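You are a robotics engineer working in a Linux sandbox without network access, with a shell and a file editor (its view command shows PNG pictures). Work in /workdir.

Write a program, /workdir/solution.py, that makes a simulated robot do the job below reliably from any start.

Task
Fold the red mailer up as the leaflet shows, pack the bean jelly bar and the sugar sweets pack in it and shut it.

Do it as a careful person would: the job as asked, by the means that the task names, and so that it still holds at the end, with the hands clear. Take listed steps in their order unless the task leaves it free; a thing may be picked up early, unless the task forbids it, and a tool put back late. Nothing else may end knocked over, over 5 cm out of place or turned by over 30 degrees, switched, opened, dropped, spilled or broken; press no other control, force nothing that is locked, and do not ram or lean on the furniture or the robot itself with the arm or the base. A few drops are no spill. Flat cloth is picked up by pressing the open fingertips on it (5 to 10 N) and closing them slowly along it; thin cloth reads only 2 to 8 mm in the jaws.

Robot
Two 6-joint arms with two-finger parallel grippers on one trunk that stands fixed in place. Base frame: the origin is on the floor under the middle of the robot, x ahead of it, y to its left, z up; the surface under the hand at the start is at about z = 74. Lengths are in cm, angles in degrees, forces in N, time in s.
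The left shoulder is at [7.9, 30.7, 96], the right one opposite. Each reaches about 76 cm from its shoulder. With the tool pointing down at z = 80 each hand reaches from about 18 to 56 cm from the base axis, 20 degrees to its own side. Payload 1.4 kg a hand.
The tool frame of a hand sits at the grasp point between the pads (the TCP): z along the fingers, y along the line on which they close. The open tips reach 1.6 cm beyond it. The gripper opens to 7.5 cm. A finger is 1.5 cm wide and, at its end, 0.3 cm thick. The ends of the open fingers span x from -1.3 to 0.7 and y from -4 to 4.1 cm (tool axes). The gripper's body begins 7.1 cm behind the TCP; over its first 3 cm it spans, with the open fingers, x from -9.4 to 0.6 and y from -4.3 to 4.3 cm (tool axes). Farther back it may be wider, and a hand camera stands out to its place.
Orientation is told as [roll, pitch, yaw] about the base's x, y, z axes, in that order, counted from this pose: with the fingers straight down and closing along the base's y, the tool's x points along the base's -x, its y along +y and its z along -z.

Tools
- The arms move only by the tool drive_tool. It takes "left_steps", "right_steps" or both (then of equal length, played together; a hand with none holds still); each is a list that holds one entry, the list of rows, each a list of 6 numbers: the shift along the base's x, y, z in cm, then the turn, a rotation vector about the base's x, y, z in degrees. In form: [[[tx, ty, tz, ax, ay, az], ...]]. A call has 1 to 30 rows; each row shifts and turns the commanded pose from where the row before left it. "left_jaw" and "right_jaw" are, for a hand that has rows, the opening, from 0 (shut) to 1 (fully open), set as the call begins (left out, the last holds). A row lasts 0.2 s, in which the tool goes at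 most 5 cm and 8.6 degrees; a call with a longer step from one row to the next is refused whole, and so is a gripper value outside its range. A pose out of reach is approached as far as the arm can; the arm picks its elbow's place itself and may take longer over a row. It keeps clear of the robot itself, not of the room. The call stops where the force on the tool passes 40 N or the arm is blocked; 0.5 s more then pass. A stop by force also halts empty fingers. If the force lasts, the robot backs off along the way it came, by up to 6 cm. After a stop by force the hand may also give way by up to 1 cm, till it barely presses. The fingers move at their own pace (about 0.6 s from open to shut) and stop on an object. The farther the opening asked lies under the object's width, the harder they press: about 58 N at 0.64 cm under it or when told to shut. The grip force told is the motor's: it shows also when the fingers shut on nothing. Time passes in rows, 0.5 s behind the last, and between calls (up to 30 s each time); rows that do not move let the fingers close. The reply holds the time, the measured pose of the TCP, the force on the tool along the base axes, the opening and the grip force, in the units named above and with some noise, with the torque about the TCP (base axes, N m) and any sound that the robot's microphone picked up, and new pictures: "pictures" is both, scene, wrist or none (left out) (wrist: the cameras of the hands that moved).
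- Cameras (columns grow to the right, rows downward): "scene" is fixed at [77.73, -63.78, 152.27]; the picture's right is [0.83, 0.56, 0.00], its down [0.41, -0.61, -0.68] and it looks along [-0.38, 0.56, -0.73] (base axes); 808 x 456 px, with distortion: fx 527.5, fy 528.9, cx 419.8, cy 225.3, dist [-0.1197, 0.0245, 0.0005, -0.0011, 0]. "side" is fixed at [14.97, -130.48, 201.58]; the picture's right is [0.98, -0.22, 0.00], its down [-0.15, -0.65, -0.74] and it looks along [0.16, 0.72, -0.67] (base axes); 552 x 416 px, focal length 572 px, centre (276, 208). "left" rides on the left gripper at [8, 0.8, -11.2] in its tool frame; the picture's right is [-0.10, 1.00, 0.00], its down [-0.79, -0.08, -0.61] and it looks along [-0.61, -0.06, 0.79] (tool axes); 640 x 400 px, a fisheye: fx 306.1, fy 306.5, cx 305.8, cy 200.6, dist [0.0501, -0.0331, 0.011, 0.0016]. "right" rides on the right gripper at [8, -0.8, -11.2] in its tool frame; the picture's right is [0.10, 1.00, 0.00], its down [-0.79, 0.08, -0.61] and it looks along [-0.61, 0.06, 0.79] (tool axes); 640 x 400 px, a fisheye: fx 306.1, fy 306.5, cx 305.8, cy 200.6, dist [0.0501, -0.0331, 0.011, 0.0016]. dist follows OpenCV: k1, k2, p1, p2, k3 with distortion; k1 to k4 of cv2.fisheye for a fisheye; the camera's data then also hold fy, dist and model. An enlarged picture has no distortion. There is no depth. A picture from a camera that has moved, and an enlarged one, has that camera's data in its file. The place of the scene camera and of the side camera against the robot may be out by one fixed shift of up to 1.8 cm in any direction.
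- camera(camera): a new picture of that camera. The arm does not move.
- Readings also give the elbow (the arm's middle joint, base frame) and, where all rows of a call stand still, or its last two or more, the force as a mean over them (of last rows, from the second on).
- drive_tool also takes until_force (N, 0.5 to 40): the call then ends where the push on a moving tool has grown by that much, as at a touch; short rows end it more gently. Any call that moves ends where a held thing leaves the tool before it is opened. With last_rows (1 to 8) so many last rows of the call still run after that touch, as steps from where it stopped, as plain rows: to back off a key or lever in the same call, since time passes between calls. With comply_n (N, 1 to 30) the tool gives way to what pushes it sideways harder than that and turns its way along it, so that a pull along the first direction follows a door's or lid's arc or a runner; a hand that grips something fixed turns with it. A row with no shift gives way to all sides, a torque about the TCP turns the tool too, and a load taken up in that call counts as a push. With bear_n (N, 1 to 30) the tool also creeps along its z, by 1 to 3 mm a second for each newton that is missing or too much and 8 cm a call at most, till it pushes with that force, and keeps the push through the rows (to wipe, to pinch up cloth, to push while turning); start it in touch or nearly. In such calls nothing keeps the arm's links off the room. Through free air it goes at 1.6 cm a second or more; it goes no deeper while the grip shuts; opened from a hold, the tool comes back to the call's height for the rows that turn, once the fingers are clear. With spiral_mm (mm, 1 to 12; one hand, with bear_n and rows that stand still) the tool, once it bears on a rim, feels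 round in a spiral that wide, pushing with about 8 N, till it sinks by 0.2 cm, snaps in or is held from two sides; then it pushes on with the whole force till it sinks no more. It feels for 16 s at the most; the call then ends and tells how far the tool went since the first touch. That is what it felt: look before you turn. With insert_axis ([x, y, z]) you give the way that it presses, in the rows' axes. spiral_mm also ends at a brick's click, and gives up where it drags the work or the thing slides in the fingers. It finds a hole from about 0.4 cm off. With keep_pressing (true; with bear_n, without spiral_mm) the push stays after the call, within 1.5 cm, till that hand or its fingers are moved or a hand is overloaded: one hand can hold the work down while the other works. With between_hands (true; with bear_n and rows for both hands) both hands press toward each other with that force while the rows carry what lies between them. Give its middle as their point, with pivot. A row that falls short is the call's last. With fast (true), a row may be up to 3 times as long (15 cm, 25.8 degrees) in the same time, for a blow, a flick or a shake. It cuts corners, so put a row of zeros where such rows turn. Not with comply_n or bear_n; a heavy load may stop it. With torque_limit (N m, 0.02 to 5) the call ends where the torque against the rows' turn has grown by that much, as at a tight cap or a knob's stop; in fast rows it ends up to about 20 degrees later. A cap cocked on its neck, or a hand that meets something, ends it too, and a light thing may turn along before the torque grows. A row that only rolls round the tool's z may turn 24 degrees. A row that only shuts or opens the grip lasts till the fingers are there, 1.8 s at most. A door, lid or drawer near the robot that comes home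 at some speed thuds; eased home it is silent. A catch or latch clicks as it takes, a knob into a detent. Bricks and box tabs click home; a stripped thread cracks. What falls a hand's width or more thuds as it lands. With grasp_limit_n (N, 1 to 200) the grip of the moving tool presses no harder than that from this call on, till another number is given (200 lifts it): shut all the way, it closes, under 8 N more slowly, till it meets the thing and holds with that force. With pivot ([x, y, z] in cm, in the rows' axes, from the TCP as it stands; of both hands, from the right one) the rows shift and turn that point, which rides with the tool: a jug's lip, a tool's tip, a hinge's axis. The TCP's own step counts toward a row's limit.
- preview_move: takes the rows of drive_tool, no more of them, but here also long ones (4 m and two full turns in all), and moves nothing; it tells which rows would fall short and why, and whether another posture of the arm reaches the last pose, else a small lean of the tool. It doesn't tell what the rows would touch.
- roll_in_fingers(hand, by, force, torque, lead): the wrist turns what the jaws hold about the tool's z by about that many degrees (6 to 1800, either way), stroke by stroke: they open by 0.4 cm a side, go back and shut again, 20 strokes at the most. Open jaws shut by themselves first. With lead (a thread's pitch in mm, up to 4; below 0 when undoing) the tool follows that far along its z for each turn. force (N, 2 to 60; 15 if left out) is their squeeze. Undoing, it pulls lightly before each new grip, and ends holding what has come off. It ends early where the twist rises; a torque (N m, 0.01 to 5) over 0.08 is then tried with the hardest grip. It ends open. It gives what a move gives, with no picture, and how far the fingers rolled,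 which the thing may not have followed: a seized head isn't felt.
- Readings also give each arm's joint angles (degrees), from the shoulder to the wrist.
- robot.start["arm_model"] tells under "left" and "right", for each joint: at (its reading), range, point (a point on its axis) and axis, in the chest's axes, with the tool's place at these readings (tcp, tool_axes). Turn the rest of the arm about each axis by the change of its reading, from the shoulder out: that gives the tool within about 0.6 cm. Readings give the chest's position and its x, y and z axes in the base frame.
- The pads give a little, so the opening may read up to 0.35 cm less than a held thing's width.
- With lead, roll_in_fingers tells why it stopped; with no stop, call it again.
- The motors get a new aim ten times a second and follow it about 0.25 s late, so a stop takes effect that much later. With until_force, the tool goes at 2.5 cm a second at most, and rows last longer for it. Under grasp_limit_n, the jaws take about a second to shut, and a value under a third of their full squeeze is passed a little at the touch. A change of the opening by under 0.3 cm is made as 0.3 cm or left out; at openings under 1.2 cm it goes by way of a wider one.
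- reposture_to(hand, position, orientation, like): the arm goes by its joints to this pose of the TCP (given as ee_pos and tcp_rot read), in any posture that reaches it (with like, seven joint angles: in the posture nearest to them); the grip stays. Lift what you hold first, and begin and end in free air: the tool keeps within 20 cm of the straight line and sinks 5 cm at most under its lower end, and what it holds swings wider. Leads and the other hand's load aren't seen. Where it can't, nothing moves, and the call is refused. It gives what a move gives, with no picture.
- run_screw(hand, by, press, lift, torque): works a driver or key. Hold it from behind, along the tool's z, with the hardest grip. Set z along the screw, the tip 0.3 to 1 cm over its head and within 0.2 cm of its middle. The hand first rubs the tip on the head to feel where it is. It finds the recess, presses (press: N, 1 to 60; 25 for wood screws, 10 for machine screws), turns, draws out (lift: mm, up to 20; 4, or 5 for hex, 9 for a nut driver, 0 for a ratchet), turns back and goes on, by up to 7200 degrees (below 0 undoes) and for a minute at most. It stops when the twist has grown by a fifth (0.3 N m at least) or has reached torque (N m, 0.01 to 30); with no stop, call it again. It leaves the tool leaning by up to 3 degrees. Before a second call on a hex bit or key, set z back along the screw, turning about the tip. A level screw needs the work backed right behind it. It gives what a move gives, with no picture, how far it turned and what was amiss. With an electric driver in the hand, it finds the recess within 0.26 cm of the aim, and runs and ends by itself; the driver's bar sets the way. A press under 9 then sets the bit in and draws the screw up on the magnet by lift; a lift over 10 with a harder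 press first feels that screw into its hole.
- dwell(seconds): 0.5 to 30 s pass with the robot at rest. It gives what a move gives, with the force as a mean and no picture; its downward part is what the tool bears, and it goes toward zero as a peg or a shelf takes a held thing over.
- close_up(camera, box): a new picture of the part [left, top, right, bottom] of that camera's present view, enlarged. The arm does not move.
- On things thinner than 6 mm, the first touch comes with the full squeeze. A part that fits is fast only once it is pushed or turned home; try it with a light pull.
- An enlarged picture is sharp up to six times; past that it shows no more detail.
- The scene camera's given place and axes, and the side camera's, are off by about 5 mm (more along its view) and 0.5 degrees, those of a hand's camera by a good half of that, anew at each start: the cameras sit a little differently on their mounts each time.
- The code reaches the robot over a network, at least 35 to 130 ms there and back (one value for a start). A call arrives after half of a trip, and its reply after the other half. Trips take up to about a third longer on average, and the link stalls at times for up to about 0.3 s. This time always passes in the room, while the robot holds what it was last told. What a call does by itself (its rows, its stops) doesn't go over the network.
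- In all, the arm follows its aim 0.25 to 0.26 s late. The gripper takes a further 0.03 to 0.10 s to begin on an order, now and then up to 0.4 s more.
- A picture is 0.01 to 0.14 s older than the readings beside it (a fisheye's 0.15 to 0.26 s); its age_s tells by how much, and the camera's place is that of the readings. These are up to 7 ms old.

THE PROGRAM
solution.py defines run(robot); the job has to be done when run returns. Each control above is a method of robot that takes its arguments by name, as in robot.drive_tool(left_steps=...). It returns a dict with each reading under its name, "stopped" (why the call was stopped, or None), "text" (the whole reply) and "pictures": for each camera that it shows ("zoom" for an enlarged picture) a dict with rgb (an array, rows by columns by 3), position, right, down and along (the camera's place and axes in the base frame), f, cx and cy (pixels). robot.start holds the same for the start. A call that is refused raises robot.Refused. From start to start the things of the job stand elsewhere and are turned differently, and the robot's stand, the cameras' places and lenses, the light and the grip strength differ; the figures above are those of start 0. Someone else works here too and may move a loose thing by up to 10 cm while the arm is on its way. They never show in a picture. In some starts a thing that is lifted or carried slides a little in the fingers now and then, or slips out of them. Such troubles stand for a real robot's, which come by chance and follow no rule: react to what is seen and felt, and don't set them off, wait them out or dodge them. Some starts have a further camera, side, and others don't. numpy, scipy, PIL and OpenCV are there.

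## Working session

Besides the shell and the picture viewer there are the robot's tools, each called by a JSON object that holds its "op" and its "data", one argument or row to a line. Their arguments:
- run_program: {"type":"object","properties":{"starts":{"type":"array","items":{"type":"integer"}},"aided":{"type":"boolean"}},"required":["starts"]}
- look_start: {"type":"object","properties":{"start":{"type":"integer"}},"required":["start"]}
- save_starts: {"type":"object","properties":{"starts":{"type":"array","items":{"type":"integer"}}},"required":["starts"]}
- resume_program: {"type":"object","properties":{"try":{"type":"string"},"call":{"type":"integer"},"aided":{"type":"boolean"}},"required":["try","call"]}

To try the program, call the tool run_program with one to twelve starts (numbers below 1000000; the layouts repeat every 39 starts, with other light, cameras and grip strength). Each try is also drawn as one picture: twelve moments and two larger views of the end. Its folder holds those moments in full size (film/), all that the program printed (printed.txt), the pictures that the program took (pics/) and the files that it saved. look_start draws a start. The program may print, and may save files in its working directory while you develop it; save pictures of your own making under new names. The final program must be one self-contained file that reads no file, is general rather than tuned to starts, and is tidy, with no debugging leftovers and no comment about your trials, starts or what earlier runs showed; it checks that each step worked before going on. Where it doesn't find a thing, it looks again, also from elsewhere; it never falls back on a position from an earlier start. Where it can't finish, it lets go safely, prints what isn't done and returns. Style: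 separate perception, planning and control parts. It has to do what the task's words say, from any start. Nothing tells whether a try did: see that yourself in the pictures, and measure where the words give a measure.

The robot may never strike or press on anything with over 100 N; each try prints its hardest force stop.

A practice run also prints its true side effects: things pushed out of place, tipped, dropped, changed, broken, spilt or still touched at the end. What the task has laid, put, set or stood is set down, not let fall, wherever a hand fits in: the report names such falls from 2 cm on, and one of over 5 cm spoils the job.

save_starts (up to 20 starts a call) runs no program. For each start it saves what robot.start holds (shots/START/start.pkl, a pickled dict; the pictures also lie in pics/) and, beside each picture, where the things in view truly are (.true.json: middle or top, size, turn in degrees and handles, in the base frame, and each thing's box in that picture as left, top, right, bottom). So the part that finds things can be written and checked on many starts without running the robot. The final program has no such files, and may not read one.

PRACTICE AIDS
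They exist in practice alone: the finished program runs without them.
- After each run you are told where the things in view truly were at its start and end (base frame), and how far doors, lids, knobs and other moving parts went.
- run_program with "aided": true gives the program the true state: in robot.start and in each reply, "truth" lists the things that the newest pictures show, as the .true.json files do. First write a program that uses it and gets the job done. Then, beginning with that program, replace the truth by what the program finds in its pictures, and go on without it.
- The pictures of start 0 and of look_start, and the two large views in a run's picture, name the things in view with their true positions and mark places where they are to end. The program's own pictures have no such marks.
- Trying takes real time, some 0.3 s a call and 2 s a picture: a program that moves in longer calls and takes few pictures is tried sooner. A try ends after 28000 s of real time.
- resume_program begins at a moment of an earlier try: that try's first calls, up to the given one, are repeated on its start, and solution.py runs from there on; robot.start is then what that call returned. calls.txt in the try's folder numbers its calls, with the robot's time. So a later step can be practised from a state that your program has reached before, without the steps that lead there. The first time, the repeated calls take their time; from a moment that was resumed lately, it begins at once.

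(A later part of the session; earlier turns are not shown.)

{"op": "run_program", "data": {
  "starts": [1083,1087,1052,1053,1066,1041,1076,1058,1073,1069,1055,1077]
}}

```text
start 1083: the program ran to its end; ended at 1311 s after 732 calls; force stops 0; side effects: none; picture: runs/098_start1083/film.png
truly, at the start (base frame, cm): red mailer middle [43.3, 0.3, 74.1], turned -130.0 degrees; bean jelly bar middle [55.4, 35.9, 74.9], turned -27.0 degrees; red mailer inside top [43.6, 0.0, 74.3], turned -130.0 degrees; sugar sweets pack middle [49.8, -35.0, 74.9], turned 91.0 degrees; red mailer right wall top middle [32.0, -13.0, 74.1], turned to 0.0 degrees (shut 90.0, open 0.0); red mailer right inner wall middle [29.7, -15.6, 74.1], turned to 0.0 degrees (shut 90.0, open 0.0); red mailer right outer wall middle [34.2, -10.3, 74.1], turned to 0.0 degrees (shut 90.0, open 0.0); red mailer right front ear middle [27.2, -3.7, 74.1], turned to -0.0 degrees (shut 90.0, open 0.0); red mailer right back ear middle [41.9, -16.2, 74.1], turned to 0.0 degrees (shut 90.0, open 0.0); red mailer front wall middle [35.9, 6.6, 74.1], turned to 0.0 degrees (shut 90.0, open 0.0); red mailer back wall middle [50.8, -6.1, 74.1], turned to -0.0 degrees (shut 90.0, open 0.0); red mailer right lid wing middle [50.4, -21.6, 74.1], turned to 0.0 degrees (shut 90.0, open 0.0); red mailer lid middle [58.1, -12.3, 74.1], turned to 0.0 degrees (shut 90.0, open 0.0); red mailer left outer wall middle [52.4, 10.9, 74.1], turned to 0.0 degrees (shut 90.0, open 0.0); red mailer left front ear middle [44.7, 16.8, 74.1], turned to -0.0 degrees (shut 90.0, open 0.0); red mailer left back ear middle [59.4, 4.3, 74.1], turned to 0.0 degrees (shut 90.0, open 0.0)
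truly, at the end (base frame, cm): red mailer middle [40.3, -1.4, 74.1], turned -57.0 degrees; bean jelly bar middle [43.5, 1.0, 75.2], turned -59.0 degrees; red mailer inside top [40.7, -1.2, 74.3], turned -57.0 degrees; sugar sweets pack middle [38.0, -1.8, 75.2], turned -61.0 degrees; red mailer left wall top middle [34.6, 7.5, 80.5], turned to 81.4 degrees (shut 90.0, open 0.0); red mailer right front ear middle [42.9, -12.2, 77.2], turned to 89.6 degrees (shut 90.0, open 0.0); red mailer left back ear middle [37.6, 9.4, 77.1], turned to 89.6 degrees (shut 90.0, open 0.0); red mailer right wall top middle [46.0, -10.2, 80.5], turned to 89.6 degrees (shut 90.0, open 0.0); red mailer left outer wall middle [34.4, 7.7, 77.3], turned to 89.6 degrees (shut 90.0, open 0.0); red mailer left inner wall middle [34.8, 7.1, 77.4], turned to 97.9 degrees (shut 90.0, open 0.0); red mailer left lid wing middle [35.0, 6.8, 77.9], turned to 89.1 degrees (shut 90.0, open 0.0); red mailer right lid wing middle [45.6, -9.6, 77.9], turned to 89.3 degrees (shut 90.0, open 0.0); red mailer right outer wall middle [46.2, -10.5, 77.3], turned to 89.6 degrees (shut 90.0, open 0.0); red mailer right inner wall middle [45.8, -9.9, 77.4], turned to 89.7 degrees (shut 90.0, open 0.0); red mailer front wall middle [34.7, -5.0, 77.3], turned to 89.2 degrees (shut 90.0, open 0.0); red mailer tuck flap middle [35.0, -4.8, 77.2], turned to 88.5 degrees (shut 90.0, open 0.0)
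truly, parts that move: red mailer right wall top turns from 90 (shut) to 0 (open) degrees: 0 at the start, -0.1 to 99.6 on the way, 89.6 at the end; red mailer right inner wall turns from 90 (shut) to 0 (open) degrees: 0 at the start, 0 to 110.2 on the way, 89.7 at the end; red mailer right outer wall turns from 90 (shut) to 0 (open) degrees: 0 at the start, 0 to 91.5 on the way, 89.6 at the end; red mailer right front ear turns from 90 (shut) to 0 (open) degrees: -0 at the start, -25.7 to 149.7 on the way, 89.6 at the end; red mailer right back ear turns from 90 (shut) to 0 (open) degrees: 0 at the start, 0 to 144.4 on the way, 89.6 at the end; red mailer front wall turns from 90 (shut) to 0 (open) degrees: 0 at the start, 0 to 147 on the way, 89.2 at the end; red mailer back wall turns from 90 (shut) to 0 (open) degrees: -0 at the start, -0 to 130.9 on the way, 91 at the end; red mailer right lid wing turns from 90 (shut) to 0 (open) degrees: 0 at the start, 0 to 166.7 on the way, 89.3 at the end
The mailer is folded, packed and shut.

start 1087: the program ran to its end; ended at 1311 s after 727 calls; force stops 0; side effects: none; picture: runs/098_start1087/film.png
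truly, at the start (base frame, cm): red mailer middle [41.9, 0.7, 74.1], turned -82.0 degrees; bean jelly bar middle [71.5, 28.5, 74.9], turned -64.0 degrees; red mailer inside top [42.3, 0.7, 74.3], turned -82.0 degrees; sugar sweets pack middle [62.5, -21.6, 74.9], turned -139.0 degrees; red mailer left inner wall middle [39.1, 21.4, 74.1], turned to 0.0 degrees (shut 90.0, open 0.0); red mailer right inner wall middle [44.7, -20.1, 74.1], turned to 0.0 degrees (shut 90.0, open 0.0); red mailer left wall top middle [39.5, 18.0, 74.1], turned to 0.0 degrees (shut 90.0, open 0.0); red mailer right front ear middle [34.1, -14.0, 74.1], turned to -0.0 degrees (shut 90.0, open 0.0); red mailer right wall top middle [44.2, -16.7, 74.1], turned to 0.0 degrees (shut 90.0, open 0.0); red mailer left outer wall middle [40.0, 14.6, 74.1], turned to 0.0 degrees (shut 90.0, open 0.0); red mailer right outer wall middle [43.7, -13.2, 74.1], turned to 0.0 degrees (shut 90.0, open 0.0); red mailer left front ear middle [30.5, 12.7, 74.1], turned to -0.0 degrees (shut 90.0, open 0.0)
truly, at the end (base frame, cm): red mailer middle [40.8, -1.8, 74.1], turned -56.0 degrees; bean jelly bar middle [44.1, 0.0, 75.2], turned -57.0 degrees; red mailer inside top [41.1, -1.5, 74.3], turned -56.0 degrees; sugar sweets pack middle [38.2, -2.2, 75.2], turned -60.0 degrees; red mailer left wall top middle [34.8, 6.9, 80.5], turned to 84.8 degrees (shut 90.0, open 0.0); red mailer right front ear middle [43.6, -12.5, 77.2], turned to 89.6 degrees (shut 90.0, open 0.0); red mailer left back ear middle [37.8, 9.0, 77.1], turned to 89.6 degrees (shut 90.0, open 0.0); red mailer right wall top middle [46.7, -10.5, 80.5], turned to 85.7 degrees (shut 90.0, open 0.0); red mailer left outer wall middle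 [34.7, 7.2, 77.3], turned to 89.6 degrees (shut 90.0, open 0.0); red mailer left inner wall middle [35.1, 6.6, 77.4], turned to 94.5 degrees (shut 90.0, open 0.0); red mailer left lid wing middle [35.3, 6.3, 77.9], turned to 89.1 degrees (shut 90.0, open 0.0); red mailer front wall middle [35.2, -5.5, 77.3], turned to 89.3 degrees (shut 90.0, open 0.0); red mailer right outer wall middle [46.9, -10.7, 77.3], turned to 89.6 degrees (shut 90.0, open 0.0); red mailer right lid wing middle [46.2, -9.7, 77.9], turned to 91.4 degrees (shut 90.0, open 0.0); red mailer right inner wall middle [46.5, -10.1, 77.4], turned to 93.7 degrees (shut 90.0, open 0.0); red mailer tuck flap middle [35.5, -5.4, 77.2], turned to 88.0 degrees (shut 90.0, open 0.0)
truly, parts that move: red mailer left inner wall turns from 90 (shut) to 0 (open) degrees: 0 at the start, 0 to 110.4 on the way, 94.5 at the end; red mailer right inner wall turns from 90 (shut) to 0 (open) degrees: 0 at the start, -1.2 to 109.3 on the way, 93.7 at the end; red mailer left wall top turns from 90 (shut) to 0 (open) degrees: 0 at the start, -0.1 to 98.6 on the way, 84.8 at the end; red mailer right front ear turns from 90 (shut) to 0 (open) degrees: -0 at the start, -25.4 to 151.2 on the way, 89.6 at the end; red mailer right wall top turns from 90 (shut) to 0 (open) degrees: 0 at the start, -0.1 to 99.5 on the way, 85.7 at the end; red mailer left outer wall turns from 90 (shut) to 0 (open) degrees: 0 at the start, 0 to 90.4 on the way, 89.6 at the end; red mailer right outer wall turns from 90 (shut) to 0 (open) degrees: 0 at the start, 0 to 92.8 on the way, 89.6 at the end; red mailer left front ear turns from 90 (shut) to 0 (open) degrees: -0 at the start, -25.4 to 148.6 on the way, 89.6 at the end
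The mailer is folded, packed and shut.

start 1052: the program ran to its end; ended at 1320 s after 744 calls; force stops 0; side effects: none; picture: runs/098_start1052/film.png
truly, at the start (base frame, cm): red mailer middle [43.4, 5.6, 74.1], turned -99.0 degrees; bean jelly bar middle [61.3, 26.7, 74.9], turned 78.0 degrees; red mailer inside top [43.8, 5.5, 74.3], turned -99.0 degrees; sugar sweets pack middle [47.4, -25.4, 74.9], turned -170.0 degrees; red mailer right front ear middle [31.8, -6.3, 74.1], turned to -0.0 degrees (shut 90.0, open 0.0); red mailer right outer wall middle [41.3, -8.3, 74.1], turned to 0.0 degrees (shut 90.0, open 0.0); red mailer right wall top middle [40.7, -11.7, 74.1], turned to 0.0 degrees (shut 90.0, open 0.0); red mailer front wall middle [33.7, 7.0, 74.1], turned to 0.0 degrees (shut 90.0, open 0.0); red mailer right inner wall middle [40.2, -15.1, 74.1], turned to 0.0 degrees (shut 90.0, open 0.0); red mailer right back ear middle [50.9, -9.2, 74.1], turned to 0.0 degrees (shut 90.0, open 0.0); red mailer left inner wall middle [46.6, 26.2, 74.1], turned to 0.0 degrees (shut 90.0, open 0.0); red mailer left front ear middle [35.9, 20.4, 74.1], turned to -0.0 degrees (shut 90.0, open 0.0); red mailer back wall middle [53.1, 4.1, 74.1], turned to -0.0 degrees (shut 90.0, open 0.0); red mailer left wall top middle [46.0, 22.8, 74.1], turned to 0.0 degrees (shut 90.0, open 0.0); red mailer left outer wall middle [45.5, 19.4, 74.1], turned to 0.0 degrees (shut 90.0, open 0.0); red mailer right lid wing middle [60.9, -9.3, 74.1], turned to 0.0 degrees (shut 90.0, open 0.0)
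truly, at the end (base frame, cm): red mailer middle [39.9, -2.3, 74.1], turned -57.0 degrees; bean jelly bar middle [43.3, -0.4, 75.2], turned -58.0 degrees; sugar sweets pack middle [37.5, -3.0, 75.2], turned -61.0 degrees; red mailer right front ear middle [42.6, -13.1, 77.2], turned to 89.6 degrees (shut 90.0, open 0.0); red mailer left wall top middle [34.1, 6.5, 80.5], turned to 81.6 degrees (shut 90.0, open 0.0); red mailer right wall top middle [45.7, -11.1, 80.5], turned to 88.4 degrees (shut 90.0, open 0.0); red mailer left outer wall middle [33.9, 6.8, 77.3], turned to 89.6 degrees (shut 90.0, open 0.0); red mailer left inner wall middle [34.3, 6.2, 77.4], turned to 97.7 degrees (shut 90.0, open 0.0); red mailer left lid wing middle [34.5, 5.8, 77.9], turned to 90.2 degrees (shut 90.0, open 0.0); red mailer right lid wing middle [45.2, -10.4, 77.9], turned to 89.1 degrees (shut 90.0, open 0.0); red mailer right outer wall middle [45.9, -11.4, 77.3], turned to 89.6 degrees (shut 90.0, open 0.0); red mailer right inner wall middle [45.5, -10.8, 77.4], turned to 91.0 degrees (shut 90.0, open 0.0); red mailer front wall middle [34.3, -6.0, 77.3], turned to 89.2 degrees (shut 90.0, open 0.0); red mailer tuck flap middle [34.6, -5.8, 77.2], turned to 88.8 degrees (shut 90.0, open 0.0); red mailer left front ear middle [31.0, 4.5, 77.2], turned to 89.6 degrees (shut 90.0, open 0.0); red mailer lid middle [39.9, -2.3, 80.2], turned to 90.8 degrees (shut 90.0, open 0.0)
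truly, parts that move: red mailer right front ear turns from 90 (shut) to 0 (open) degrees: -0 at the start, -26.7 to 151.6 on the way, 89.6 at the end; red mailer right outer wall turns from 90 (shut) to 0 (open) degrees: 0 at the start, 0 to 90.8 on the way, 89.6 at the end; red mailer right wall top turns from 90 (shut) to 0 (open) degrees: 0 at the start, -0.1 to 98.5 on the way, 88.4 at the end; red mailer front wall turns from 90 (shut) to 0 (open) degrees: 0 at the start, 0 to 147.3 on the way, 89.2 at the end; red mailer right inner wall turns from 90 (shut) to 0 (open) degrees: 0 at the start, 0 to 111 on the way, 91 at the end; red mailer right back ear turns from 90 (shut) to 0 (open) degrees: 0 at the start, 0 to 140.9 on the way, 89.6 at the end; red mailer left inner wall turns from 90 (shut) to 0 (open) degrees: 0 at the start, 0 to 108.8 on the way, 97.7 at the end; red mailer left front ear turns from 90 (shut) to 0 (open) degrees: -0 at the start, -26.7 to 147.4 on the way, 89.6 at the end
The mailer is folded, packed and shut.

start 1053: the program ran to its end; ended at 1404 s after 795 calls; force stops 0; side effects: none; picture: runs/098_start1053/film.png
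truly, at the start (base frame, cm): red mailer middle [33.7, -12.4, 74.1], turned -80.0 degrees; bean jelly bar middle [48.9, 19.3, 74.9], turned 72.0 degrees; red mailer inside top [34.1, -12.3, 74.3], turned -80.0 degrees; sugar sweets pack middle [55.3, -33.0, 74.9], turned 94.0 degrees; red mailer left wall top middle [30.6, 4.8, 74.1], turned to 0.0 degrees (shut 90.0, open 0.0); red mailer left inner wall middle [30.0, 8.2, 74.1], turned to 0.0 degrees (shut 90.0, open 0.0); red mailer left outer wall middle [31.2, 1.4, 74.1], turned to 0.0 degrees (shut 90.0, open 0.0); red mailer left front ear middle [21.8, -0.8, 74.1], turned to -0.0 degrees (shut 90.0, open 0.0); red mailer left back ear middle [40.9, 2.5, 74.1], turned to 0.0 degrees (shut 90.0, open 0.0); red mailer front wall middle [24.0, -14.1, 74.1], turned to 0.0 degrees (shut 90.0, open 0.0); red mailer back wall middle [43.3, -10.7, 74.1], turned to -0.0 degrees (shut 90.0, open 0.0); red mailer left lid wing middle [50.9, 2.9, 74.1], turned to 0.0 degrees (shut 90.0, open 0.0); red mailer right inner wall middle [37.3, -33.0, 74.1], turned to 0.0 degrees (shut 90.0, open 0.0); red mailer right front ear middle [26.5, -27.4, 74.1], turned to -0.0 degrees (shut 90.0, open 0.0); red mailer right wall top middle [36.7, -29.6, 74.1], turned to 0.0 degrees (shut 90.0, open 0.0); red mailer lid middle [52.8, -9.0, 74.1], turned to 0.0 degrees (shut 90.0, open 0.0)
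truly, at the end (base frame, cm): red mailer middle [39.4, -2.0, 74.1], turned -56.0 degrees; bean jelly bar middle [42.5, 0.1, 75.2], turned -57.0 degrees; red mailer inside top [39.7, -1.8, 74.3], turned -56.0 degrees; sugar sweets pack middle [36.7, -2.7, 75.2], turned 121.0 degrees; red mailer right front ear middle [42.3, -12.8, 77.2], turned to 89.6 degrees (shut 90.0, open 0.0); red mailer left wall top middle [33.5, 6.6, 80.5], turned to 80.6 degrees (shut 90.0, open 0.0); red mailer right wall top middle [45.3, -10.7, 80.4], turned to 93.0 degrees (shut 90.0, open 0.0); red mailer left back ear middle [36.5, 8.7, 77.1], turned to 89.6 degrees (shut 90.0, open 0.0); red mailer left outer wall middle [33.3, 6.9, 77.3], turned to 89.6 degrees (shut 90.0, open 0.0); red mailer left inner wall middle [33.7, 6.3, 77.5], turned to 98.6 degrees (shut 90.0, open 0.0); red mailer left lid wing middle [33.9, 6.0, 77.9], turned to 89.1 degrees (shut 90.0, open 0.0); red mailer front wall middle [33.9, -5.8, 77.3], turned to 89.3 degrees (shut 90.0, open 0.0); red mailer right outer wall middle [45.5, -11.0, 77.3], turned to 89.6 degrees (shut 90.0, open 0.0); red mailer right lid wing middle [44.8, -10.0, 77.9], turned to 92.6 degrees (shut 90.0, open 0.0); red mailer tuck flap middle [34.2, -5.6, 77.2], turned to 88.1 degrees (shut 90.0, open 0.0); red mailer right inner wall middle [45.1, -10.4, 77.3], turned to 86.4 degrees (shut 90.0, open 0.0)
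truly, parts that move: red mailer left wall top turns from 90 (shut) to 0 (open) degrees: 0 at the start, -0.4 to 98.5 on the way, 80.6 at the end; red mailer left inner wall turns from 90 (shut) to 0 (open) degrees: 0 at the start, 0 to 110.7 on the way, 98.6 at the end; red mailer left outer wall turns from 90 (shut) to 0 (open) degrees: 0 at the start, 0 to 90.4 on the way, 89.6 at the end; red mailer left front ear turns from 90 (shut) to 0 (open) degrees: -0 at the start, -25.3 to 148.3 on the way, 89.6 at the end; red mailer left back ear turns from 90 (shut) to 0 (open) degrees: 0 at the start, 0 to 138.6 on the way, 89.6 at the end; red mailer front wall turns from 90 (shut) to 0 (open) degrees: 0 at the start, 0 to 146.9 on the way, 89.3 at the end; red mailer back wall turns from 90 (shut) to 0 (open) degrees: -0 at the start, -0 to 129.5 on the way, 90.6 at the end; red mailer left lid wing turns from 90 (shut) to 0 (open) degrees: 0 at the start, 0 to 159.5 on the way, 89.1 at the end
The mailer is folded, packed and shut.

start 1066: the program ran to its end; ended at 1410 s after 812 calls; force stops 0; side effects: none; picture: runs/098_start1066/film.png
truly, at the start (base frame, cm): red mailer middle [35.5, 11.1, 74.1], turned 156.0 degrees; bean jelly bar middle [38.8, 47.3, 74.9], turned 43.0 degrees; red mailer inside top [35.3, 10.8, 74.3], turned 156.0 degrees; sugar sweets pack middle [47.3, -32.5, 74.9], turned 57.0 degrees; red mailer tuck flap middle [23.9, -15.2, 74.1], turned to -0.0 degrees (shut 90.0, open 0.0); red mailer left lid wing middle [38.7, -11.7, 74.1], turned to 0.0 degrees (shut 90.0, open 0.0); red mailer right front ear middle [27.0, 25.4, 74.1], turned to -0.0 degrees (shut 90.0, open 0.0); red mailer lid middle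 [27.7, -6.7, 74.1], turned to 0.0 degrees (shut 90.0, open 0.0); red mailer right inner wall middle [16.3, 19.5, 74.1], turned to 0.0 degrees (shut 90.0, open 0.0); red mailer right wall top middle [19.5, 18.1, 74.1], turned to 0.0 degrees (shut 90.0, open 0.0); red mailer right outer wall middle [22.6, 16.7, 74.1], turned to 0.0 degrees (shut 90.0, open 0.0)
truly, at the end (base frame, cm): red mailer middle [38.9, -1.9, 74.1], turned -57.0 degrees; bean jelly bar middle [42.3, 0.2, 75.2], turned -58.0 degrees; red mailer inside top [39.3, -1.7, 74.3], turned -57.0 degrees; sugar sweets pack middle [36.5, -2.5, 75.2], turned 120.0 degrees; red mailer right front ear middle [41.5, -12.8, 77.2], turned to 89.6 degrees (shut 90.0, open 0.0); red mailer right wall top middle [44.6, -10.8, 80.5], turned to 87.2 degrees (shut 90.0, open 0.0); red mailer left wall top middle [33.3, 6.9, 80.5], turned to 88.5 degrees (shut 90.0, open 0.0); red mailer left back ear middle [36.3, 8.8, 77.1], turned to 89.6 degrees (shut 90.0, open 0.0); red mailer right lid wing middle [44.2, -10.2, 77.9], turned to 89.1 degrees (shut 90.0, open 0.0); red mailer left outer wall middle [33.1, 7.2, 77.3], turned to 89.6 degrees (shut 90.0, open 0.0); red mailer right outer wall middle [44.8, -11.1, 77.3], turned to 89.6 degrees (shut 90.0, open 0.0); red mailer right inner wall middle [44.4, -10.5, 77.4], turned to 92.1 degrees (shut 90.0, open 0.0); red mailer left inner wall middle [33.5, 6.6, 77.4], turned to 90.8 degrees (shut 90.0, open 0.0); red mailer left lid wing middle [33.7, 6.2, 77.9], turned to 90.2 degrees (shut 90.0, open 0.0); red mailer front wall middle [33.3, -5.6, 77.3], turned to 89.2 degrees (shut 90.0, open 0.0); red mailer tuck flap middle [33.6, -5.4, 77.2], turned to 88.7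 degrees (shut 90.0, open 0.0)
truly, parts that move: red mailer tuck flap turns from 90 (shut) to 0 (open) degrees: -0 at the start, -3.4 to 111.3 on the way, 88.7 at the end; red mailer left lid wing turns from 90 (shut) to 0 (open) degrees: 0 at the start, 0 to 172 on the way, 90.2 at the end; red mailer right front ear turns from 90 (shut) to 0 (open) degrees: -0 at the start, -27.8 to 152.8 on the way, 89.6 at the end; red mailer lid turns from 90 (shut) to 0 (open) degrees: 0 at the start, -2.8 to 90.9 on the way, 90.9 at the end; red mailer right inner wall turns from 90 (shut) to 0 (open) degrees: 0 at the start, 0 to 111 on the way, 92.1 at the end; red mailer right wall top turns from 90 (shut) to 0 (open) degrees: 0 at the start, -0.1 to 98.9 on the way, 87.2 at the end; red mailer right outer wall turns from 90 (shut) to 0 (open) degrees: 0 at the start, -0.1 to 92.1 on the way, 89.6 at the end; red mailer front wall turns from 90 (shut) to 0 (open) degrees: 0 at the start, 0 to 147.7 on the way, 89.2 at the end
The mailer is folded, packed and shut.

start 1041: the program ran to its end; ended at 1247 s after 698 calls; force stops 0; side effects: none; picture: runs/098_start1041/film.png
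truly, at the start (base frame, cm): red mailer middle [46.8, -2.7, 74.1], turned -52.0 degrees; bean jelly bar middle [56.4, 26.1, 74.9], turned -165.0 degrees; red mailer inside top [47.1, -2.4, 74.3], turned -52.0 degrees; sugar sweets pack middle [54.6, -31.6, 74.9], turned 130.0 degrees; red mailer left inner wall middle [33.9, 13.8, 74.1], turned to 0.0 degrees (shut 90.0, open 0.0); red mailer right front ear middle [47.4, -19.2, 74.1], turned to -0.0 degrees (shut 90.0, open 0.0); red mailer left lid wing middle [54.9, 18.9, 74.1], turned to 0.0 degrees (shut 90.0, open 0.0); red mailer left back ear middle [46.1, 13.9, 74.1], turned to 0.0 degrees (shut 90.0, open 0.0)
truly, at the end (base frame, cm): red mailer middle [40.2, -1.7, 74.1], turned -58.0 degrees; bean jelly bar middle [43.3, 0.8, 75.2], turned 121.0 degrees; red mailer inside top [40.5, -1.5, 74.3], turned -58.0 degrees; sugar sweets pack middle [37.8, -2.1, 75.2], turned -62.0 degrees; red mailer left wall top middle [34.6, 7.2, 80.5], turned to 88.6 degrees (shut 90.0, open 0.0); red mailer right front ear middle [42.7, -12.5, 77.2], turned to 89.6 degrees (shut 90.0, open 0.0); red mailer left back ear middle [37.6, 9.1, 77.1], turned to 89.6 degrees (shut 90.0, open 0.0); red mailer right wall top middle [45.8, -10.6, 80.5], turned to 88.9 degrees (shut 90.0, open 0.0); red mailer left outer wall middle [34.4, 7.5, 77.3], turned to 89.6 degrees (shut 90.0, open 0.0); red mailer left inner wall middle [34.8, 6.9, 77.4], turned to 90.8 degrees (shut 90.0, open 0.0); red mailer left lid wing middle [35.0, 6.6, 77.9], turned to 89.1 degrees (shut 90.0, open 0.0); red mailer right lid wing middle [45.3, -9.9, 77.9], turned to 89.1 degrees (shut 90.0, open 0.0); red mailer right outer wall middle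 [46.0, -10.9, 77.3], turned to 89.6 degrees (shut 90.0, open 0.0); red mailer left front ear middle [31.5, 5.3, 77.2], turned to 89.6 degrees (shut 90.0, open 0.0); red mailer right inner wall middle [45.6, -10.3, 77.4], turned to 90.5 degrees (shut 90.0, open 0.0); red mailer front wall middle [34.5, -5.2, 77.3], turned to 89.2 degrees (shut 90.0, open 0.0)
truly, parts that move: red mailer left inner wall turns from 90 (shut) to 0 (open) degrees: 0 at the start, 0 to 106.6 on the way, 90.8 at the end; red mailer right front ear turns from 90 (shut) to 0 (open) degrees: -0 at the start, -25.6 to 152 on the way, 89.6 at the end; red mailer left lid wing turns from 90 (shut) to 0 (open) degrees: 0 at the start, -0.1 to 160.1 on the way, 89.1 at the end; red mailer left back ear turns from 90 (shut) to 0 (open) degrees: 0 at the start, 0 to 139.2 on the way, 89.6 at the end; red mailer left wall top turns from 90 (shut) to 0 (open) degrees: 0 at the start, -0.5 to 98.6 on the way, 88.6 at the end; red mailer left outer wall turns from 90 (shut) to 0 (open) degrees: 0 at the start, 0 to 90.4 on the way, 89.6 at the end; red mailer left front ear turns from 90 (shut) to 0 (open) degrees: -0 at the start, -25.6 to 147.4 on the way, 89.6 at the end; red mailer back wall turns from 90 (shut) to 0 (open) degrees: -0 at the start, -0 to 130.6 on the way, 91.1 at the end
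The mailer is folded, packed and shut.

start 1076: the program ran to its end; ended at 1267 s after 640 calls; force stops 1, the hardest at 40 N; side effects: none; picture: runs/098_start1076/film.png
truly, at the start (base frame, cm): red mailer middle [26.0, 14.7, 74.1], turned -105.0 degrees; bean jelly bar middle [46.5, 39.4, 74.9], turned -156.0 degrees; red mailer inside top [26.3, 14.6, 74.3], turned -105.0 degrees; sugar sweets pack middle [25.3, -37.3, 74.9], turned 164.0 degrees; red mailer left inner wall middle [31.4, 34.9, 74.1], turned to 0.0 degrees (shut 90.0, open 0.0); red mailer left wall top middle [30.5, 31.6, 74.1], turned to 0.0 degrees (shut 90.0, open 0.0); red mailer left front ear middle [20.1, 30.2, 74.1], turned to -0.0 degrees (shut 90.0, open 0.0); red mailer left outer wall middle [29.6, 28.2, 74.1], turned to 0.0 degrees (shut 90.0, open 0.0); red mailer right inner wall middle [20.5, -5.5, 74.1], turned to 0.0 degrees (shut 90.0, open 0.0); red mailer left back ear middle [38.8, 25.2, 74.1], turned to 0.0 degrees (shut 90.0, open 0.0); red mailer right wall top middle [21.4, -2.2, 74.1], turned to 0.0 degrees (shut 90.0, open 0.0); red mailer right back ear middle [31.8, -0.9, 74.1], turned to 0.0 degrees (shut 90.0, open 0.0); red mailer right lid wing middle [41.7, -2.1, 74.1], turned to 0.0 degrees (shut 90.0, open 0.0)
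truly, at the end (base frame, cm): red mailer middle [40.5, 0.0, 74.1], turned -91.0 degrees; bean jelly bar middle [44.0, -0.1, 75.2], turned 89.0 degrees; red mailer inside top [40.9, 0.0, 74.3], turned -91.0 degrees; sugar sweets pack middle [45.3, -38.7, 74.9], turned 180.0 degrees; red mailer right lid wing middle [47.0, -12.1, 87.1], turned to 1.3 degrees (shut 90.0, open 0.0); red mailer left lid wing middle [47.4, 12.0, 87.1], turned to 1.3 degrees (shut 90.0, open 0.0); red mailer right wall top middle [40.3, -10.5, 80.5], turned to 86.5 degrees (shut 90.0, open 0.0); red mailer left wall top middle [40.7, 10.5, 80.4], turned to 93.3 degrees (shut 90.0, open 0.0); red mailer right front ear middle [36.6, -10.4, 77.2], turned to 89.6 degrees (shut 90.0, open 0.0); red mailer right outer wall middle [40.3, -10.8, 77.3], turned to 89.6 degrees (shut 90.0, open 0.0); red mailer left outer wall middle [40.7, 10.9, 77.3], turned to 89.6 degrees (shut 90.0, open 0.0); red mailer right inner wall middle [40.3, -10.1, 77.4], turned to 92.8 degrees (shut 90.0, open 0.0); red mailer left inner wall middle [40.7, 10.2, 77.3], turned to 86.1 degrees (shut 90.0, open 0.0); red mailer tuck flap middle [47.3, -0.1, 96.2], turned to -1.2 degrees (shut 90.0, open 0.0); red mailer lid middle [47.2, -0.1, 86.9], turned to 0.3 degrees (shut 90.0, open 0.0); red mailer front wall middle [33.8, 0.1, 77.3], turned to 89.3 degrees (shut 90.0, open 0.0)
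truly, parts that move: red mailer left inner wall turns from 90 (shut) to 0 (open) degrees: 0 at the start, 0 to 109.5 on the way, 86.1 at the end; red mailer left wall top turns from 90 (shut) to 0 (open) degrees: 0 at the start, 0 to 98.2 on the way, 93.3 at the end; red mailer left front ear turns from 90 (shut) to 0 (open) degrees: -0 at the start, -24.5 to 149.9 on the way, 89.6 at the end; red mailer left outer wall turns from 90 (shut) to 0 (open) degrees: 0 at the start, 0 to 90.4 on the way, 89.6 at the end; red mailer right inner wall turns from 90 (shut) to 0 (open) degrees: 0 at the start, 0 to 110.5 on the way, 92.8 at the end; red mailer left back ear turns from 90 (shut) to 0 (open) degrees: 0 at the start, 0 to 142.4 on the way, 89.6 at the end; red mailer right wall top turns from 90 (shut) to 0 (open) degrees: 0 at the start, -0.1 to 99.7 on the way, 86.5 at the end; red mailer right back ear turns from 90 (shut) to 0 (open) degrees: 0 at the start, 0 to 142.2 on the way, 89.6 at the end
Stopped (lay the bean jelly bar in). Not done: pack the sweets, bend the wings and the tuck flap, shut the lid.

start 1058: the program ran to its end; ended at 1434 s after 836 calls; force stops 0; side effects: none; picture: runs/098_start1058/film.png
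truly, at the start (base frame, cm): red mailer middle [48.2, -7.3, 74.1], turned 73.0 degrees; bean jelly bar middle [62.0, 37.3, 74.9], turned 104.0 degrees; red mailer inside top [47.8, -7.2, 74.3], turned 73.0 degrees; sugar sweets pack middle [58.8, -39.5, 74.9], turned -85.0 degrees; red mailer left inner wall middle [41.9, -27.3, 74.1], turned to 0.0 degrees (shut 90.0, open 0.0); red mailer left wall top middle [43.0, -24.0, 74.1], turned to 0.0 degrees (shut 90.0, open 0.0); red mailer left back ear middle [34.9, -17.3, 74.1], turned to 0.0 degrees (shut 90.0, open 0.0); red mailer left outer wall middle [44.0, -20.7, 74.1], turned to 0.0 degrees (shut 90.0, open 0.0); red mailer left lid wing middle [25.9, -13.0, 74.1], turned to 0.0 degrees (shut 90.0, open 0.0); red mailer right lid wing middle [33.1, 10.1, 74.1], turned to 0.0 degrees (shut 90.0, open 0.0)
truly, at the end (base frame, cm): red mailer middle [38.9, -2.1, 74.1], turned -55.0 degrees; bean jelly bar middle [42.2, -0.3, 75.2], turned -57.0 degrees; red mailer inside top [39.3, -1.8, 74.3], turned -55.0 degrees; sugar sweets pack middle [36.7, -3.0, 75.2], turned 121.0 degrees; red mailer left wall top middle [32.9, 6.6, 80.4], turned to 93.6 degrees (shut 90.0, open 0.0); red mailer right wall top middle [45.0, -10.7, 80.5], turned to 86.2 degrees (shut 90.0, open 0.0); red mailer left back ear middle [35.9, 8.6, 77.1], turned to 89.6 degrees (shut 90.0, open 0.0); red mailer left outer wall middle [32.8, 6.8, 77.3], turned to 89.6 degrees (shut 90.0, open 0.0); red mailer left lid wing middle [33.4, 5.9, 77.9], turned to 89.0 degrees (shut 90.0, open 0.0); red mailer left inner wall middle [33.2, 6.2, 77.3], turned to 85.7 degrees (shut 90.0, open 0.0); red mailer right lid wing middle [44.5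, -10.1, 77.9], turned to 89.1 degrees (shut 90.0, open 0.0); red mailer right outer wall middle [45.1, -11.0, 77.3], turned to 89.6 degrees (shut 90.0, open 0.0); red mailer front wall middle [33.5, -5.9, 77.3], turned to 89.2 degrees (shut 90.0, open 0.0); red mailer right inner wall middle [44.7, -10.4, 77.4], turned to 93.1 degrees (shut 90.0, open 0.0); red mailer tuck flap middle [33.7, -5.7, 77.2], turned to 88.6 degrees (shut 90.0, open 0.0); red mailer left front ear middle [29.9, 4.4, 77.2], turned to 89.6 degrees (shut 90.0, open 0.0)
truly, parts that move: red mailer left inner wall turns from 90 (shut) to 0 (open) degrees: 0 at the start, 0 to 107.7 on the way, 85.7 at the end; red mailer left wall top turns from 90 (shut) to 0 (open) degrees: 0 at the start, -0.1 to 98.6 on the way, 93.6 at the end; red mailer left back ear turns from 90 (shut) to 0 (open) degrees: 0 at the start, 0 to 141.8 on the way, 89.6 at the end; red mailer left outer wall turns from 90 (shut) to 0 (open) degrees: 0 at the start, -0.9 to 90.4 on the way, 89.6 at the end; red mailer left lid wing turns from 90 (shut) to 0 (open) degrees: 0 at the start, 0 to 164.2 on the way, 89 at the end; red mailer right lid wing turns from 90 (shut) to 0 (open) degrees: 0 at the start, -0.5 to 167.1 on the way, 89.1 at the end; red mailer right back ear turns from 90 (shut) to 0 (open) degrees: 0 at the start, 0 to 141.7 on the way, 89.6 at the end; red mailer right inner wall turns from 90 (shut) to 0 (open) degrees: 0 at the start, -1 to 108.6 on the way, 93.1 at the end
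The mailer is folded, packed and shut.

start 1073: the program ran to its end; ended at 1313 s after 734 calls; force stops 0; side effects: none; picture: runs/098_start1073/film.png
truly, at the start (base frame, cm): red mailer middle [37.8, -4.8, 74.1], turned -115.0 degrees; bean jelly bar middle [56.3, 29.6, 74.9], turned -80.0 degrees; red mailer inside top [38.1, -4.9, 74.3], turned -115.0 degrees; sugar sweets pack middle [61.9, -43.7, 74.9], turned -116.0 degrees; red mailer left front ear middle [34.6, 11.5, 74.1], turned to -0.0 degrees (shut 90.0, open 0.0); red mailer front wall middle [28.9, -0.7, 74.1], turned to 0.0 degrees (shut 90.0, open 0.0); red mailer left outer wall middle [43.6, 7.9, 74.1], turned to 0.0 degrees (shut 90.0, open 0.0); red mailer left wall top middle [45.1, 11.1, 74.1], turned to 0.0 degrees (shut 90.0, open 0.0); red mailer left inner wall middle [46.5, 14.2, 74.1], turned to 0.0 degrees (shut 90.0, open 0.0); red mailer left back ear middle [52.2, 3.4, 74.1], turned to 0.0 degrees (shut 90.0, open 0.0); red mailer back wall middle [46.7, -8.9, 74.1], turned to -0.0 degrees (shut 90.0, open 0.0); red mailer right front ear middle [23.4, -13.0, 74.1], turned to -0.0 degrees (shut 90.0, open 0.0); red mailer right outer wall middle [31.9, -17.5, 74.1], turned to 0.0 degrees (shut 90.0, open 0.0); red mailer right wall top middle [30.5, -20.7, 74.1], turned to 0.0 degrees (shut 90.0, open 0.0); red mailer left lid wing middle [60.6, -2.0, 74.1], turned to 0.0 degrees (shut 90.0, open 0.0); red mailer right inner wall middle [29.1, -23.8, 74.1], turned to 0.0 degrees (shut 90.0, open 0.0)
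truly, at the end (base frame, cm): red mailer middle [40.3, -1.5, 74.1], turned -59.0 degrees; bean jelly bar middle [43.6, 0.5, 75.2], turned 120.0 degrees; red mailer inside top [40.6, -1.3, 74.3], turned -59.0 degrees; sugar sweets pack middle [37.6, -2.2, 75.2], turned 117.0 degrees; red mailer left wall top middle [34.8, 7.4, 80.5], turned to 81.3 degrees (shut 90.0, open 0.0); red mailer right front ear middle [42.6, -12.4, 77.2], turned to 89.6 degrees (shut 90.0, open 0.0); red mailer left back ear middle [37.9, 9.3, 77.1], turned to 89.6 degrees (shut 90.0, open 0.0); red mailer right wall top middle [45.8, -10.5, 80.4], turned to 92.8 degrees (shut 90.0, open 0.0); red mailer left outer wall middle [34.6, 7.7, 77.3], turned to 89.6 degrees (shut 90.0, open 0.0); red mailer left inner wall middle [35.0, 7.1, 77.4], turned to 98.0 degrees (shut 90.0, open 0.0); red mailer left lid wing middle [35.2, 6.8, 77.9], turned to 89.1 degrees (shut 90.0, open 0.0); red mailer left front ear middle [31.7, 5.5, 77.2], turned to 89.6 degrees (shut 90.0, open 0.0); red mailer right outer wall middle [45.9, -10.8, 77.3], turned to 89.6 degrees (shut 90.0, open 0.0); red mailer right lid wing middle [45.4, -9.8, 77.9], turned to 90.2 degrees (shut 90.0, open 0.0); red mailer right inner wall middle [45.6, -10.2, 77.3], turned to 86.6 degrees (shut 90.0, open 0.0); red mailer front wall middle [34.6, -5.0, 77.3], turned to 89.3 degrees (shut 90.0, open 0.0)
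truly, parts that move: red mailer left front ear turns from 90 (shut) to 0 (open) degrees: -0 at the start, -26.7 to 147.9 on the way, 89.6 at the end; red mailer front wall turns from 90 (shut) to 0 (open) degrees: 0 at the start, 0 to 147.3 on the way, 89.3 at the end; red mailer left outer wall turns from 90 (shut) to 0 (open) degrees: 0 at the start, -0.1 to 90.4 on the way, 89.6 at the end; red mailer left wall top turns from 90 (shut) to 0 (open) degrees: 0 at the start, 0 to 99.2 on the way, 81.3 at the end; red mailer left inner wall turns from 90 (shut) to 0 (open) degrees: 0 at the start, 0 to 109.3 on the way, 98 at the end; red mailer left back ear turns from 90 (shut) to 0 (open) degrees: 0 at the start, 0 to 140.9 on the way, 89.6 at the end; red mailer back wall turns from 90 (shut) to 0 (open) degrees: -0 at the start, -0 to 130.2 on the way, 90.6 at the end; red mailer right front ear turns from 90 (shut) to 0 (open) degrees: -0 at the start, -26.7 to 150.9 on the way, 89.6 at the end
The mailer is folded, packed and shut.

start 1069: the program ran to its end; ended at 1283 s after 719 calls; force stops 0; side effects: none; picture: runs/098_start1069/film.png
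truly, at the start (base frame, cm): red mailer middle [38.6, -3.2, 74.1], turned -55.0 degrees; bean jelly bar middle [65.7, 22.2, 74.9], turned -22.0 degrees; red mailer inside top [39.0, -2.9, 74.3], turned -55.0 degrees; sugar sweets pack middle [45.2, -31.6, 74.9], turned -176.0 degrees; red mailer right front ear middle [38.4, -19.8, 74.1], turned to -0.0 degrees (shut 90.0, open 0.0); red mailer left lid wing middle [47.8, 18.0, 74.1], turned to 0.0 degrees (shut 90.0, open 0.0); red mailer left inner wall middle [26.7, 14.0, 74.1], turned to 0.0 degrees (shut 90.0, open 0.0); red mailer left back ear middle [38.8, 13.4, 74.1], turned to 0.0 degrees (shut 90.0, open 0.0); red mailer right inner wall middle [50.6, -20.3, 74.1], turned to 0.0 degrees (shut 90.0, open 0.0)
truly, at the end (base frame, cm): red mailer middle [40.7, -1.4, 74.1], turned -56.0 degrees; bean jelly bar middle [43.8, 0.7, 75.2], turned -58.0 degrees; red mailer inside top [41.0, -1.2, 74.3], turned -56.0 degrees; sugar sweets pack middle [38.3, -1.9, 75.2], turned -59.0 degrees; red mailer left wall top middle [34.8, 7.3, 80.5], turned to 84.8 degrees (shut 90.0, open 0.0); red mailer right front ear middle [43.6, -12.2, 77.2], turned to 89.6 degrees (shut 90.0, open 0.0); red mailer left back ear middle [37.7, 9.3, 77.1], turned to 89.6 degrees (shut 90.0, open 0.0); red mailer right wall top middle [46.6, -10.1, 80.5], turned to 86.4 degrees (shut 90.0, open 0.0); red mailer left outer wall middle [34.6, 7.6, 77.3], turned to 89.6 degrees (shut 90.0, open 0.0); red mailer left inner wall middle [35.0, 7.0, 77.4], turned to 94.5 degrees (shut 90.0, open 0.0); red mailer left lid wing middle [35.3, 6.5, 77.9], turned to 92.8 degrees (shut 90.0, open 0.0); red mailer front wall middle [35.2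, -5.2, 77.3], turned to 89.2 degrees (shut 90.0, open 0.0); red mailer right lid wing middle [46.2, -9.5, 77.9], turned to 89.1 degrees (shut 90.0, open 0.0); red mailer right outer wall middle [46.8, -10.4, 77.3], turned to 89.6 degrees (shut 90.0, open 0.0); red mailer right inner wall middle [46.4, -9.8, 77.4], turned to 92.9 degrees (shut 90.0, open 0.0); red mailer tuck flap middle [35.4, -5.0, 77.2], turned to 88.6 degrees (shut 90.0, open 0.0)
truly, parts that move: red mailer right front ear turns from 90 (shut) to 0 (open) degrees: -0 at the start, -26.2 to 152.1 on the way, 89.6 at the end; red mailer left lid wing turns from 90 (shut) to 0 (open) degrees: 0 at the start, 0 to 172 on the way, 92.8 at the end; red mailer left inner wall turns from 90 (shut) to 0 (open) degrees: 0 at the start, 0 to 109.1 on the way, 94.5 at the end; red mailer left back ear turns from 90 (shut) to 0 (open) degrees: 0 at the start, 0 to 140.5 on the way, 89.6 at the end; red mailer right inner wall turns from 90 (shut) to 0 (open) degrees: 0 at the start, 0 to 109.5 on the way, 92.9 at the end; red mailer left wall top turns from 90 (shut) to 0 (open) degrees: 0 at the start, 0 to 98.6 on the way, 84.8 at the end; red mailer left outer wall turns from 90 (shut) to 0 (open) degrees: 0 at the start, 0 to 90.4 on the way, 89.6 at the end; red mailer left front ear turns from 90 (shut) to 0 (open) degrees: -0 at the start, -26.2 to 146.7 on the way, 89.6 at the end
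The mailer is folded, packed and shut.

start 1055: the program ran to its end; ended at 1420 s after 838 calls; force stops 0; side effects: none; picture: runs/098_start1055/film.png
truly, at the start (base frame, cm): red mailer middle [35.8, 10.4, 74.1], turned -127.0 degrees; bean jelly bar middle [51.9, 41.3, 74.9], turned -161.0 degrees; red mailer inside top [36.1, 10.2, 74.3], turned -127.0 degrees; sugar sweets pack middle [34.2, -24.0, 74.9], turned -46.0 degrees; red mailer right back ear middle [35.5, -6.2, 74.1], turned to 0.0 degrees (shut 90.0, open 0.0); red mailer right wall top middle [25.3, -3.6, 74.1], turned to 0.0 degrees (shut 90.0, open 0.0); red mailer right outer wall middle [27.4, -0.8, 74.1], turned to 0.0 degrees (shut 90.0, open 0.0); red mailer right inner wall middle [23.3, -6.4, 74.1], turned to 0.0 degrees (shut 90.0, open 0.0); red mailer right lid wing middle [44.3, -11.0, 74.1], turned to 0.0 degrees (shut 90.0, open 0.0); red mailer back wall middle [43.6, 4.5, 74.1], turned to -0.0 degrees (shut 90.0, open 0.0); red mailer right front ear middle [20.0, 5.3, 74.1], turned to -0.0 degrees (shut 90.0, open 0.0); red mailer lid middle [51.4, -1.2, 74.1], turned to -0.0 degrees (shut 90.0, open 0.0); red mailer front wall middle [27.9, 16.2, 74.1], turned to 0.0 degrees (shut 90.0, open 0.0); red mailer tuck flap middle [58.8, -6.7, 74.1], turned to -0.0 degrees (shut 90.0, open 0.0); red mailer left back ear middle [51.6, 15.4, 74.1], turned to 0.0 degrees (shut 90.0, open 0.0); red mailer left lid wing middle [58.7, 8.4, 74.1], turned to 0.0 degrees (shut 90.0, open 0.0)
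truly, at the end (base frame, cm): red mailer middle [38.3, -2.4, 74.1], turned -58.0 degrees; bean jelly bar middle [41.5, -0.1, 75.2], turned 121.0 degrees; sugar sweets pack middle [36.4, -3.4, 75.2], turned 120.0 degrees; red mailer right wall top middle [43.8, -11.3, 80.5], turned to 87.2 degrees (shut 90.0, open 0.0); red mailer left wall top middle [32.7, 6.5, 80.5], turned to 80.9 degrees (shut 90.0, open 0.0); red mailer left back ear middle [35.8, 8.4, 77.1], turned to 89.6 degrees (shut 90.0, open 0.0); red mailer right outer wall middle [44.0, -11.6, 77.3], turned to 89.6 degrees (shut 90.0, open 0.0); red mailer right lid wing middle [43.4, -10.7, 77.9], turned to 89.1 degrees (shut 90.0, open 0.0); red mailer right inner wall middle [43.6, -11.0, 77.4], turned to 92.2 degrees (shut 90.0, open 0.0); red mailer left outer wall middle [32.5, 6.8, 77.3], turned to 89.6 degrees (shut 90.0, open 0.0); red mailer left inner wall middle [32.9, 6.2, 77.5], turned to 98.3 degrees (shut 90.0, open 0.0); red mailer left lid wing middle [33.1, 5.9, 77.9], turned to 89.1 degrees (shut 90.0, open 0.0); red mailer front wall middle [32.6, -5.9, 77.3], turned to 89.3 degrees (shut 90.0, open 0.0); red mailer tuck flap middle [32.9, -5.8, 77.2], turned to 88.3 degrees (shut 90.0, open 0.0); red mailer left front ear middle [29.6, 4.6, 77.2], turned to 89.6 degrees (shut 90.0, open 0.0); red mailer lid middle [38.3, -2.4, 80.2], turned to 91.2 degrees (shut 90.0, open 0.0)
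truly, parts that move: red mailer right back ear turns from 90 (shut) to 0 (open) degrees: 0 at the start, 0 to 144.1 on the way, 89.6 at the end; red mailer right wall top turns from 90 (shut) to 0 (open) degrees: 0 at the start, -0.1 to 110 on the way, 87.2 at the end; red mailer right outer wall turns from 90 (shut) to 0 (open) degrees: 0 at the start, 0 to 91.8 on the way, 89.6 at the end; red mailer right inner wall turns from 90 (shut) to 0 (open) degrees: 0 at the start, -1 to 110.2 on the way, 92.2 at the end; red mailer right lid wing turns from 90 (shut) to 0 (open) degrees: 0 at the start, -0.7 to 162.7 on the way, 89.1 at the end; red mailer back wall turns from 90 (shut) to 0 (open) degrees: -0 at the start, -0 to 131.7 on the way, 90.8 at the end; red mailer right front ear turns from 90 (shut) to 0 (open) degrees: -0 at the start, -27.8 to 150.4 on the way, 89.6 at the end; red mailer lid turns from 90 (shut) to 0 (open) degrees: -0 at the start, -1.4 to 91.3 on the way, 91.2 at the end
The mailer is folded, packed and shut.

start 1077: the program ran to its end; ended at 1321 s after 765 calls; force stops 0; side effects: none; picture: runs/098_start1077/film.png
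truly, at the start (base frame, cm): red mailer middle [48.0, -14.9, 74.1], turned 91.0 degrees; bean jelly bar middle [45.0, 29.4, 74.9], turned -28.0 degrees; red mailer inside top [47.6, -14.9, 74.3], turned 91.0 degrees; sugar sweets pack middle [49.9, -47.2, 74.9], turned 41.0 degrees; red mailer right lid wing middle [28.1, -3.3, 74.1], turned to 0.0 degrees (shut 90.0, open 0.0); red mailer right back ear middle [38.0, -1.7, 74.1], turned to 0.0 degrees (shut 90.0, open 0.0); red mailer right inner wall middle [47.5, 6.0, 74.1], turned to 0.0 degrees (shut 90.0, open 0.0); red mailer right wall top middle [47.6, 2.6, 74.1], turned to 0.0 degrees (shut 90.0, open 0.0); red mailer lid middle [28.6, -15.4, 74.1], turned to -0.0 degrees (shut 90.0, open 0.0); red mailer right outer wall middle [47.7, -0.9, 74.1], turned to 0.0 degrees (shut 90.0, open 0.0); red mailer left lid wing middle [28.7, -27.4, 74.1], turned to 0.0 degrees (shut 90.0, open 0.0); red mailer tuck flap middle [19.3, -15.6, 74.1], turned to -0.0 degrees (shut 90.0, open 0.0); red mailer back wall middle [38.2, -15.1, 74.1], turned to -0.0 degrees (shut 90.0, open 0.0); red mailer left back ear middle [38.7, -28.6, 74.1], turned to 0.0 degrees (shut 90.0, open 0.0); red mailer left inner wall middle [48.5, -35.8, 74.1], turned to 0.0 degrees (shut 90.0, open 0.0); red mailer right front ear middle [57.4, -1.2, 74.1], turned to -0.0 degrees (shut 90.0, open 0.0)
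truly, at the end (base frame, cm): red mailer middle [40.3, -2.6, 74.1], turned -57.0 degrees; bean jelly bar middle [43.5, -0.5, 75.2], turned -58.0 degrees; red mailer inside top [40.6, -2.4, 74.3], turned -57.0 degrees; sugar sweets pack middle [37.7, -3.5, 75.2], turned 120.0 degrees; red mailer right front ear middle [42.9, -13.4, 77.2], turned to 89.6 degrees (shut 90.0, open 0.0); red mailer right wall top middle [46.0, -11.4, 80.5], turned to 88.0 degrees (shut 90.0, open 0.0); red mailer left wall top middle [34.5, 6.2, 80.5], turned to 87.9 degrees (shut 90.0, open 0.0); red mailer left back ear middle [37.5, 8.2, 77.1], turned to 89.6 degrees (shut 90.0, open 0.0); red mailer right lid wing middle [45.6, -10.7, 77.9], turned to 89.8 degrees (shut 90.0, open 0.0); red mailer right outer wall middle [46.2, -11.7, 77.3], turned to 89.6 degrees (shut 90.0, open 0.0); red mailer left outer wall middle [34.3, 6.5, 77.3], turned to 89.6 degrees (shut 90.0, open 0.0); red mailer right inner wall middle [45.8, -11.1, 77.4], turned to 91.3 degrees (shut 90.0, open 0.0); red mailer front wall middle [34.7, -6.3, 77.3], turned to 89.2 degrees (shut 90.0, open 0.0); red mailer tuck flap middle [34.9, -6.1, 77.2], turned to 88.6 degrees (shut 90.0, open 0.0); red mailer left inner wall middle [34.7, 5.9, 77.4], turned to 91.4 degrees (shut 90.0, open 0.0); red mailer left lid wing middle [34.9, 5.5, 77.9], turned to 89.4 degrees (shut 90.0, open 0.0)
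truly, parts that move: red mailer right lid wing turns from 90 (shut) to 0 (open) degrees: 0 at the start, 0 to 170.9 on the way, 89.8 at the end; red mailer right back ear turns from 90 (shut) to 0 (open) degrees: 0 at the start, 0 to 139.6 on the way, 89.6 at the end; red mailer right inner wall turns from 90 (shut) to 0 (open) degrees: 0 at the start, 0 to 110.8 on the way, 91.3 at the end; red mailer right wall top turns from 90 (shut) to 0 (open) degrees: 0 at the start, -0.2 to 98.6 on the way, 88 at the end; red mailer lid turns from 90 (shut) to 0 (open) degrees: -0 at the start, -0.5 to 91 on the way, 91 at the end; red mailer right outer wall turns from 90 (shut) to 0 (open) degrees: 0 at the start, 0 to 91.7 on the way, 89.6 at the end; red mailer left lid wing turns from 90 (shut) to 0 (open) degrees: 0 at the start, 0 to 169.8 on the way, 89.4 at the end; red mailer tuck flap turns from 90 (shut) to 0 (open) degrees: -0 at the start, -4.9 to 111.3 on the way, 88.6 at the end
The mailer is folded, packed and shut.
```

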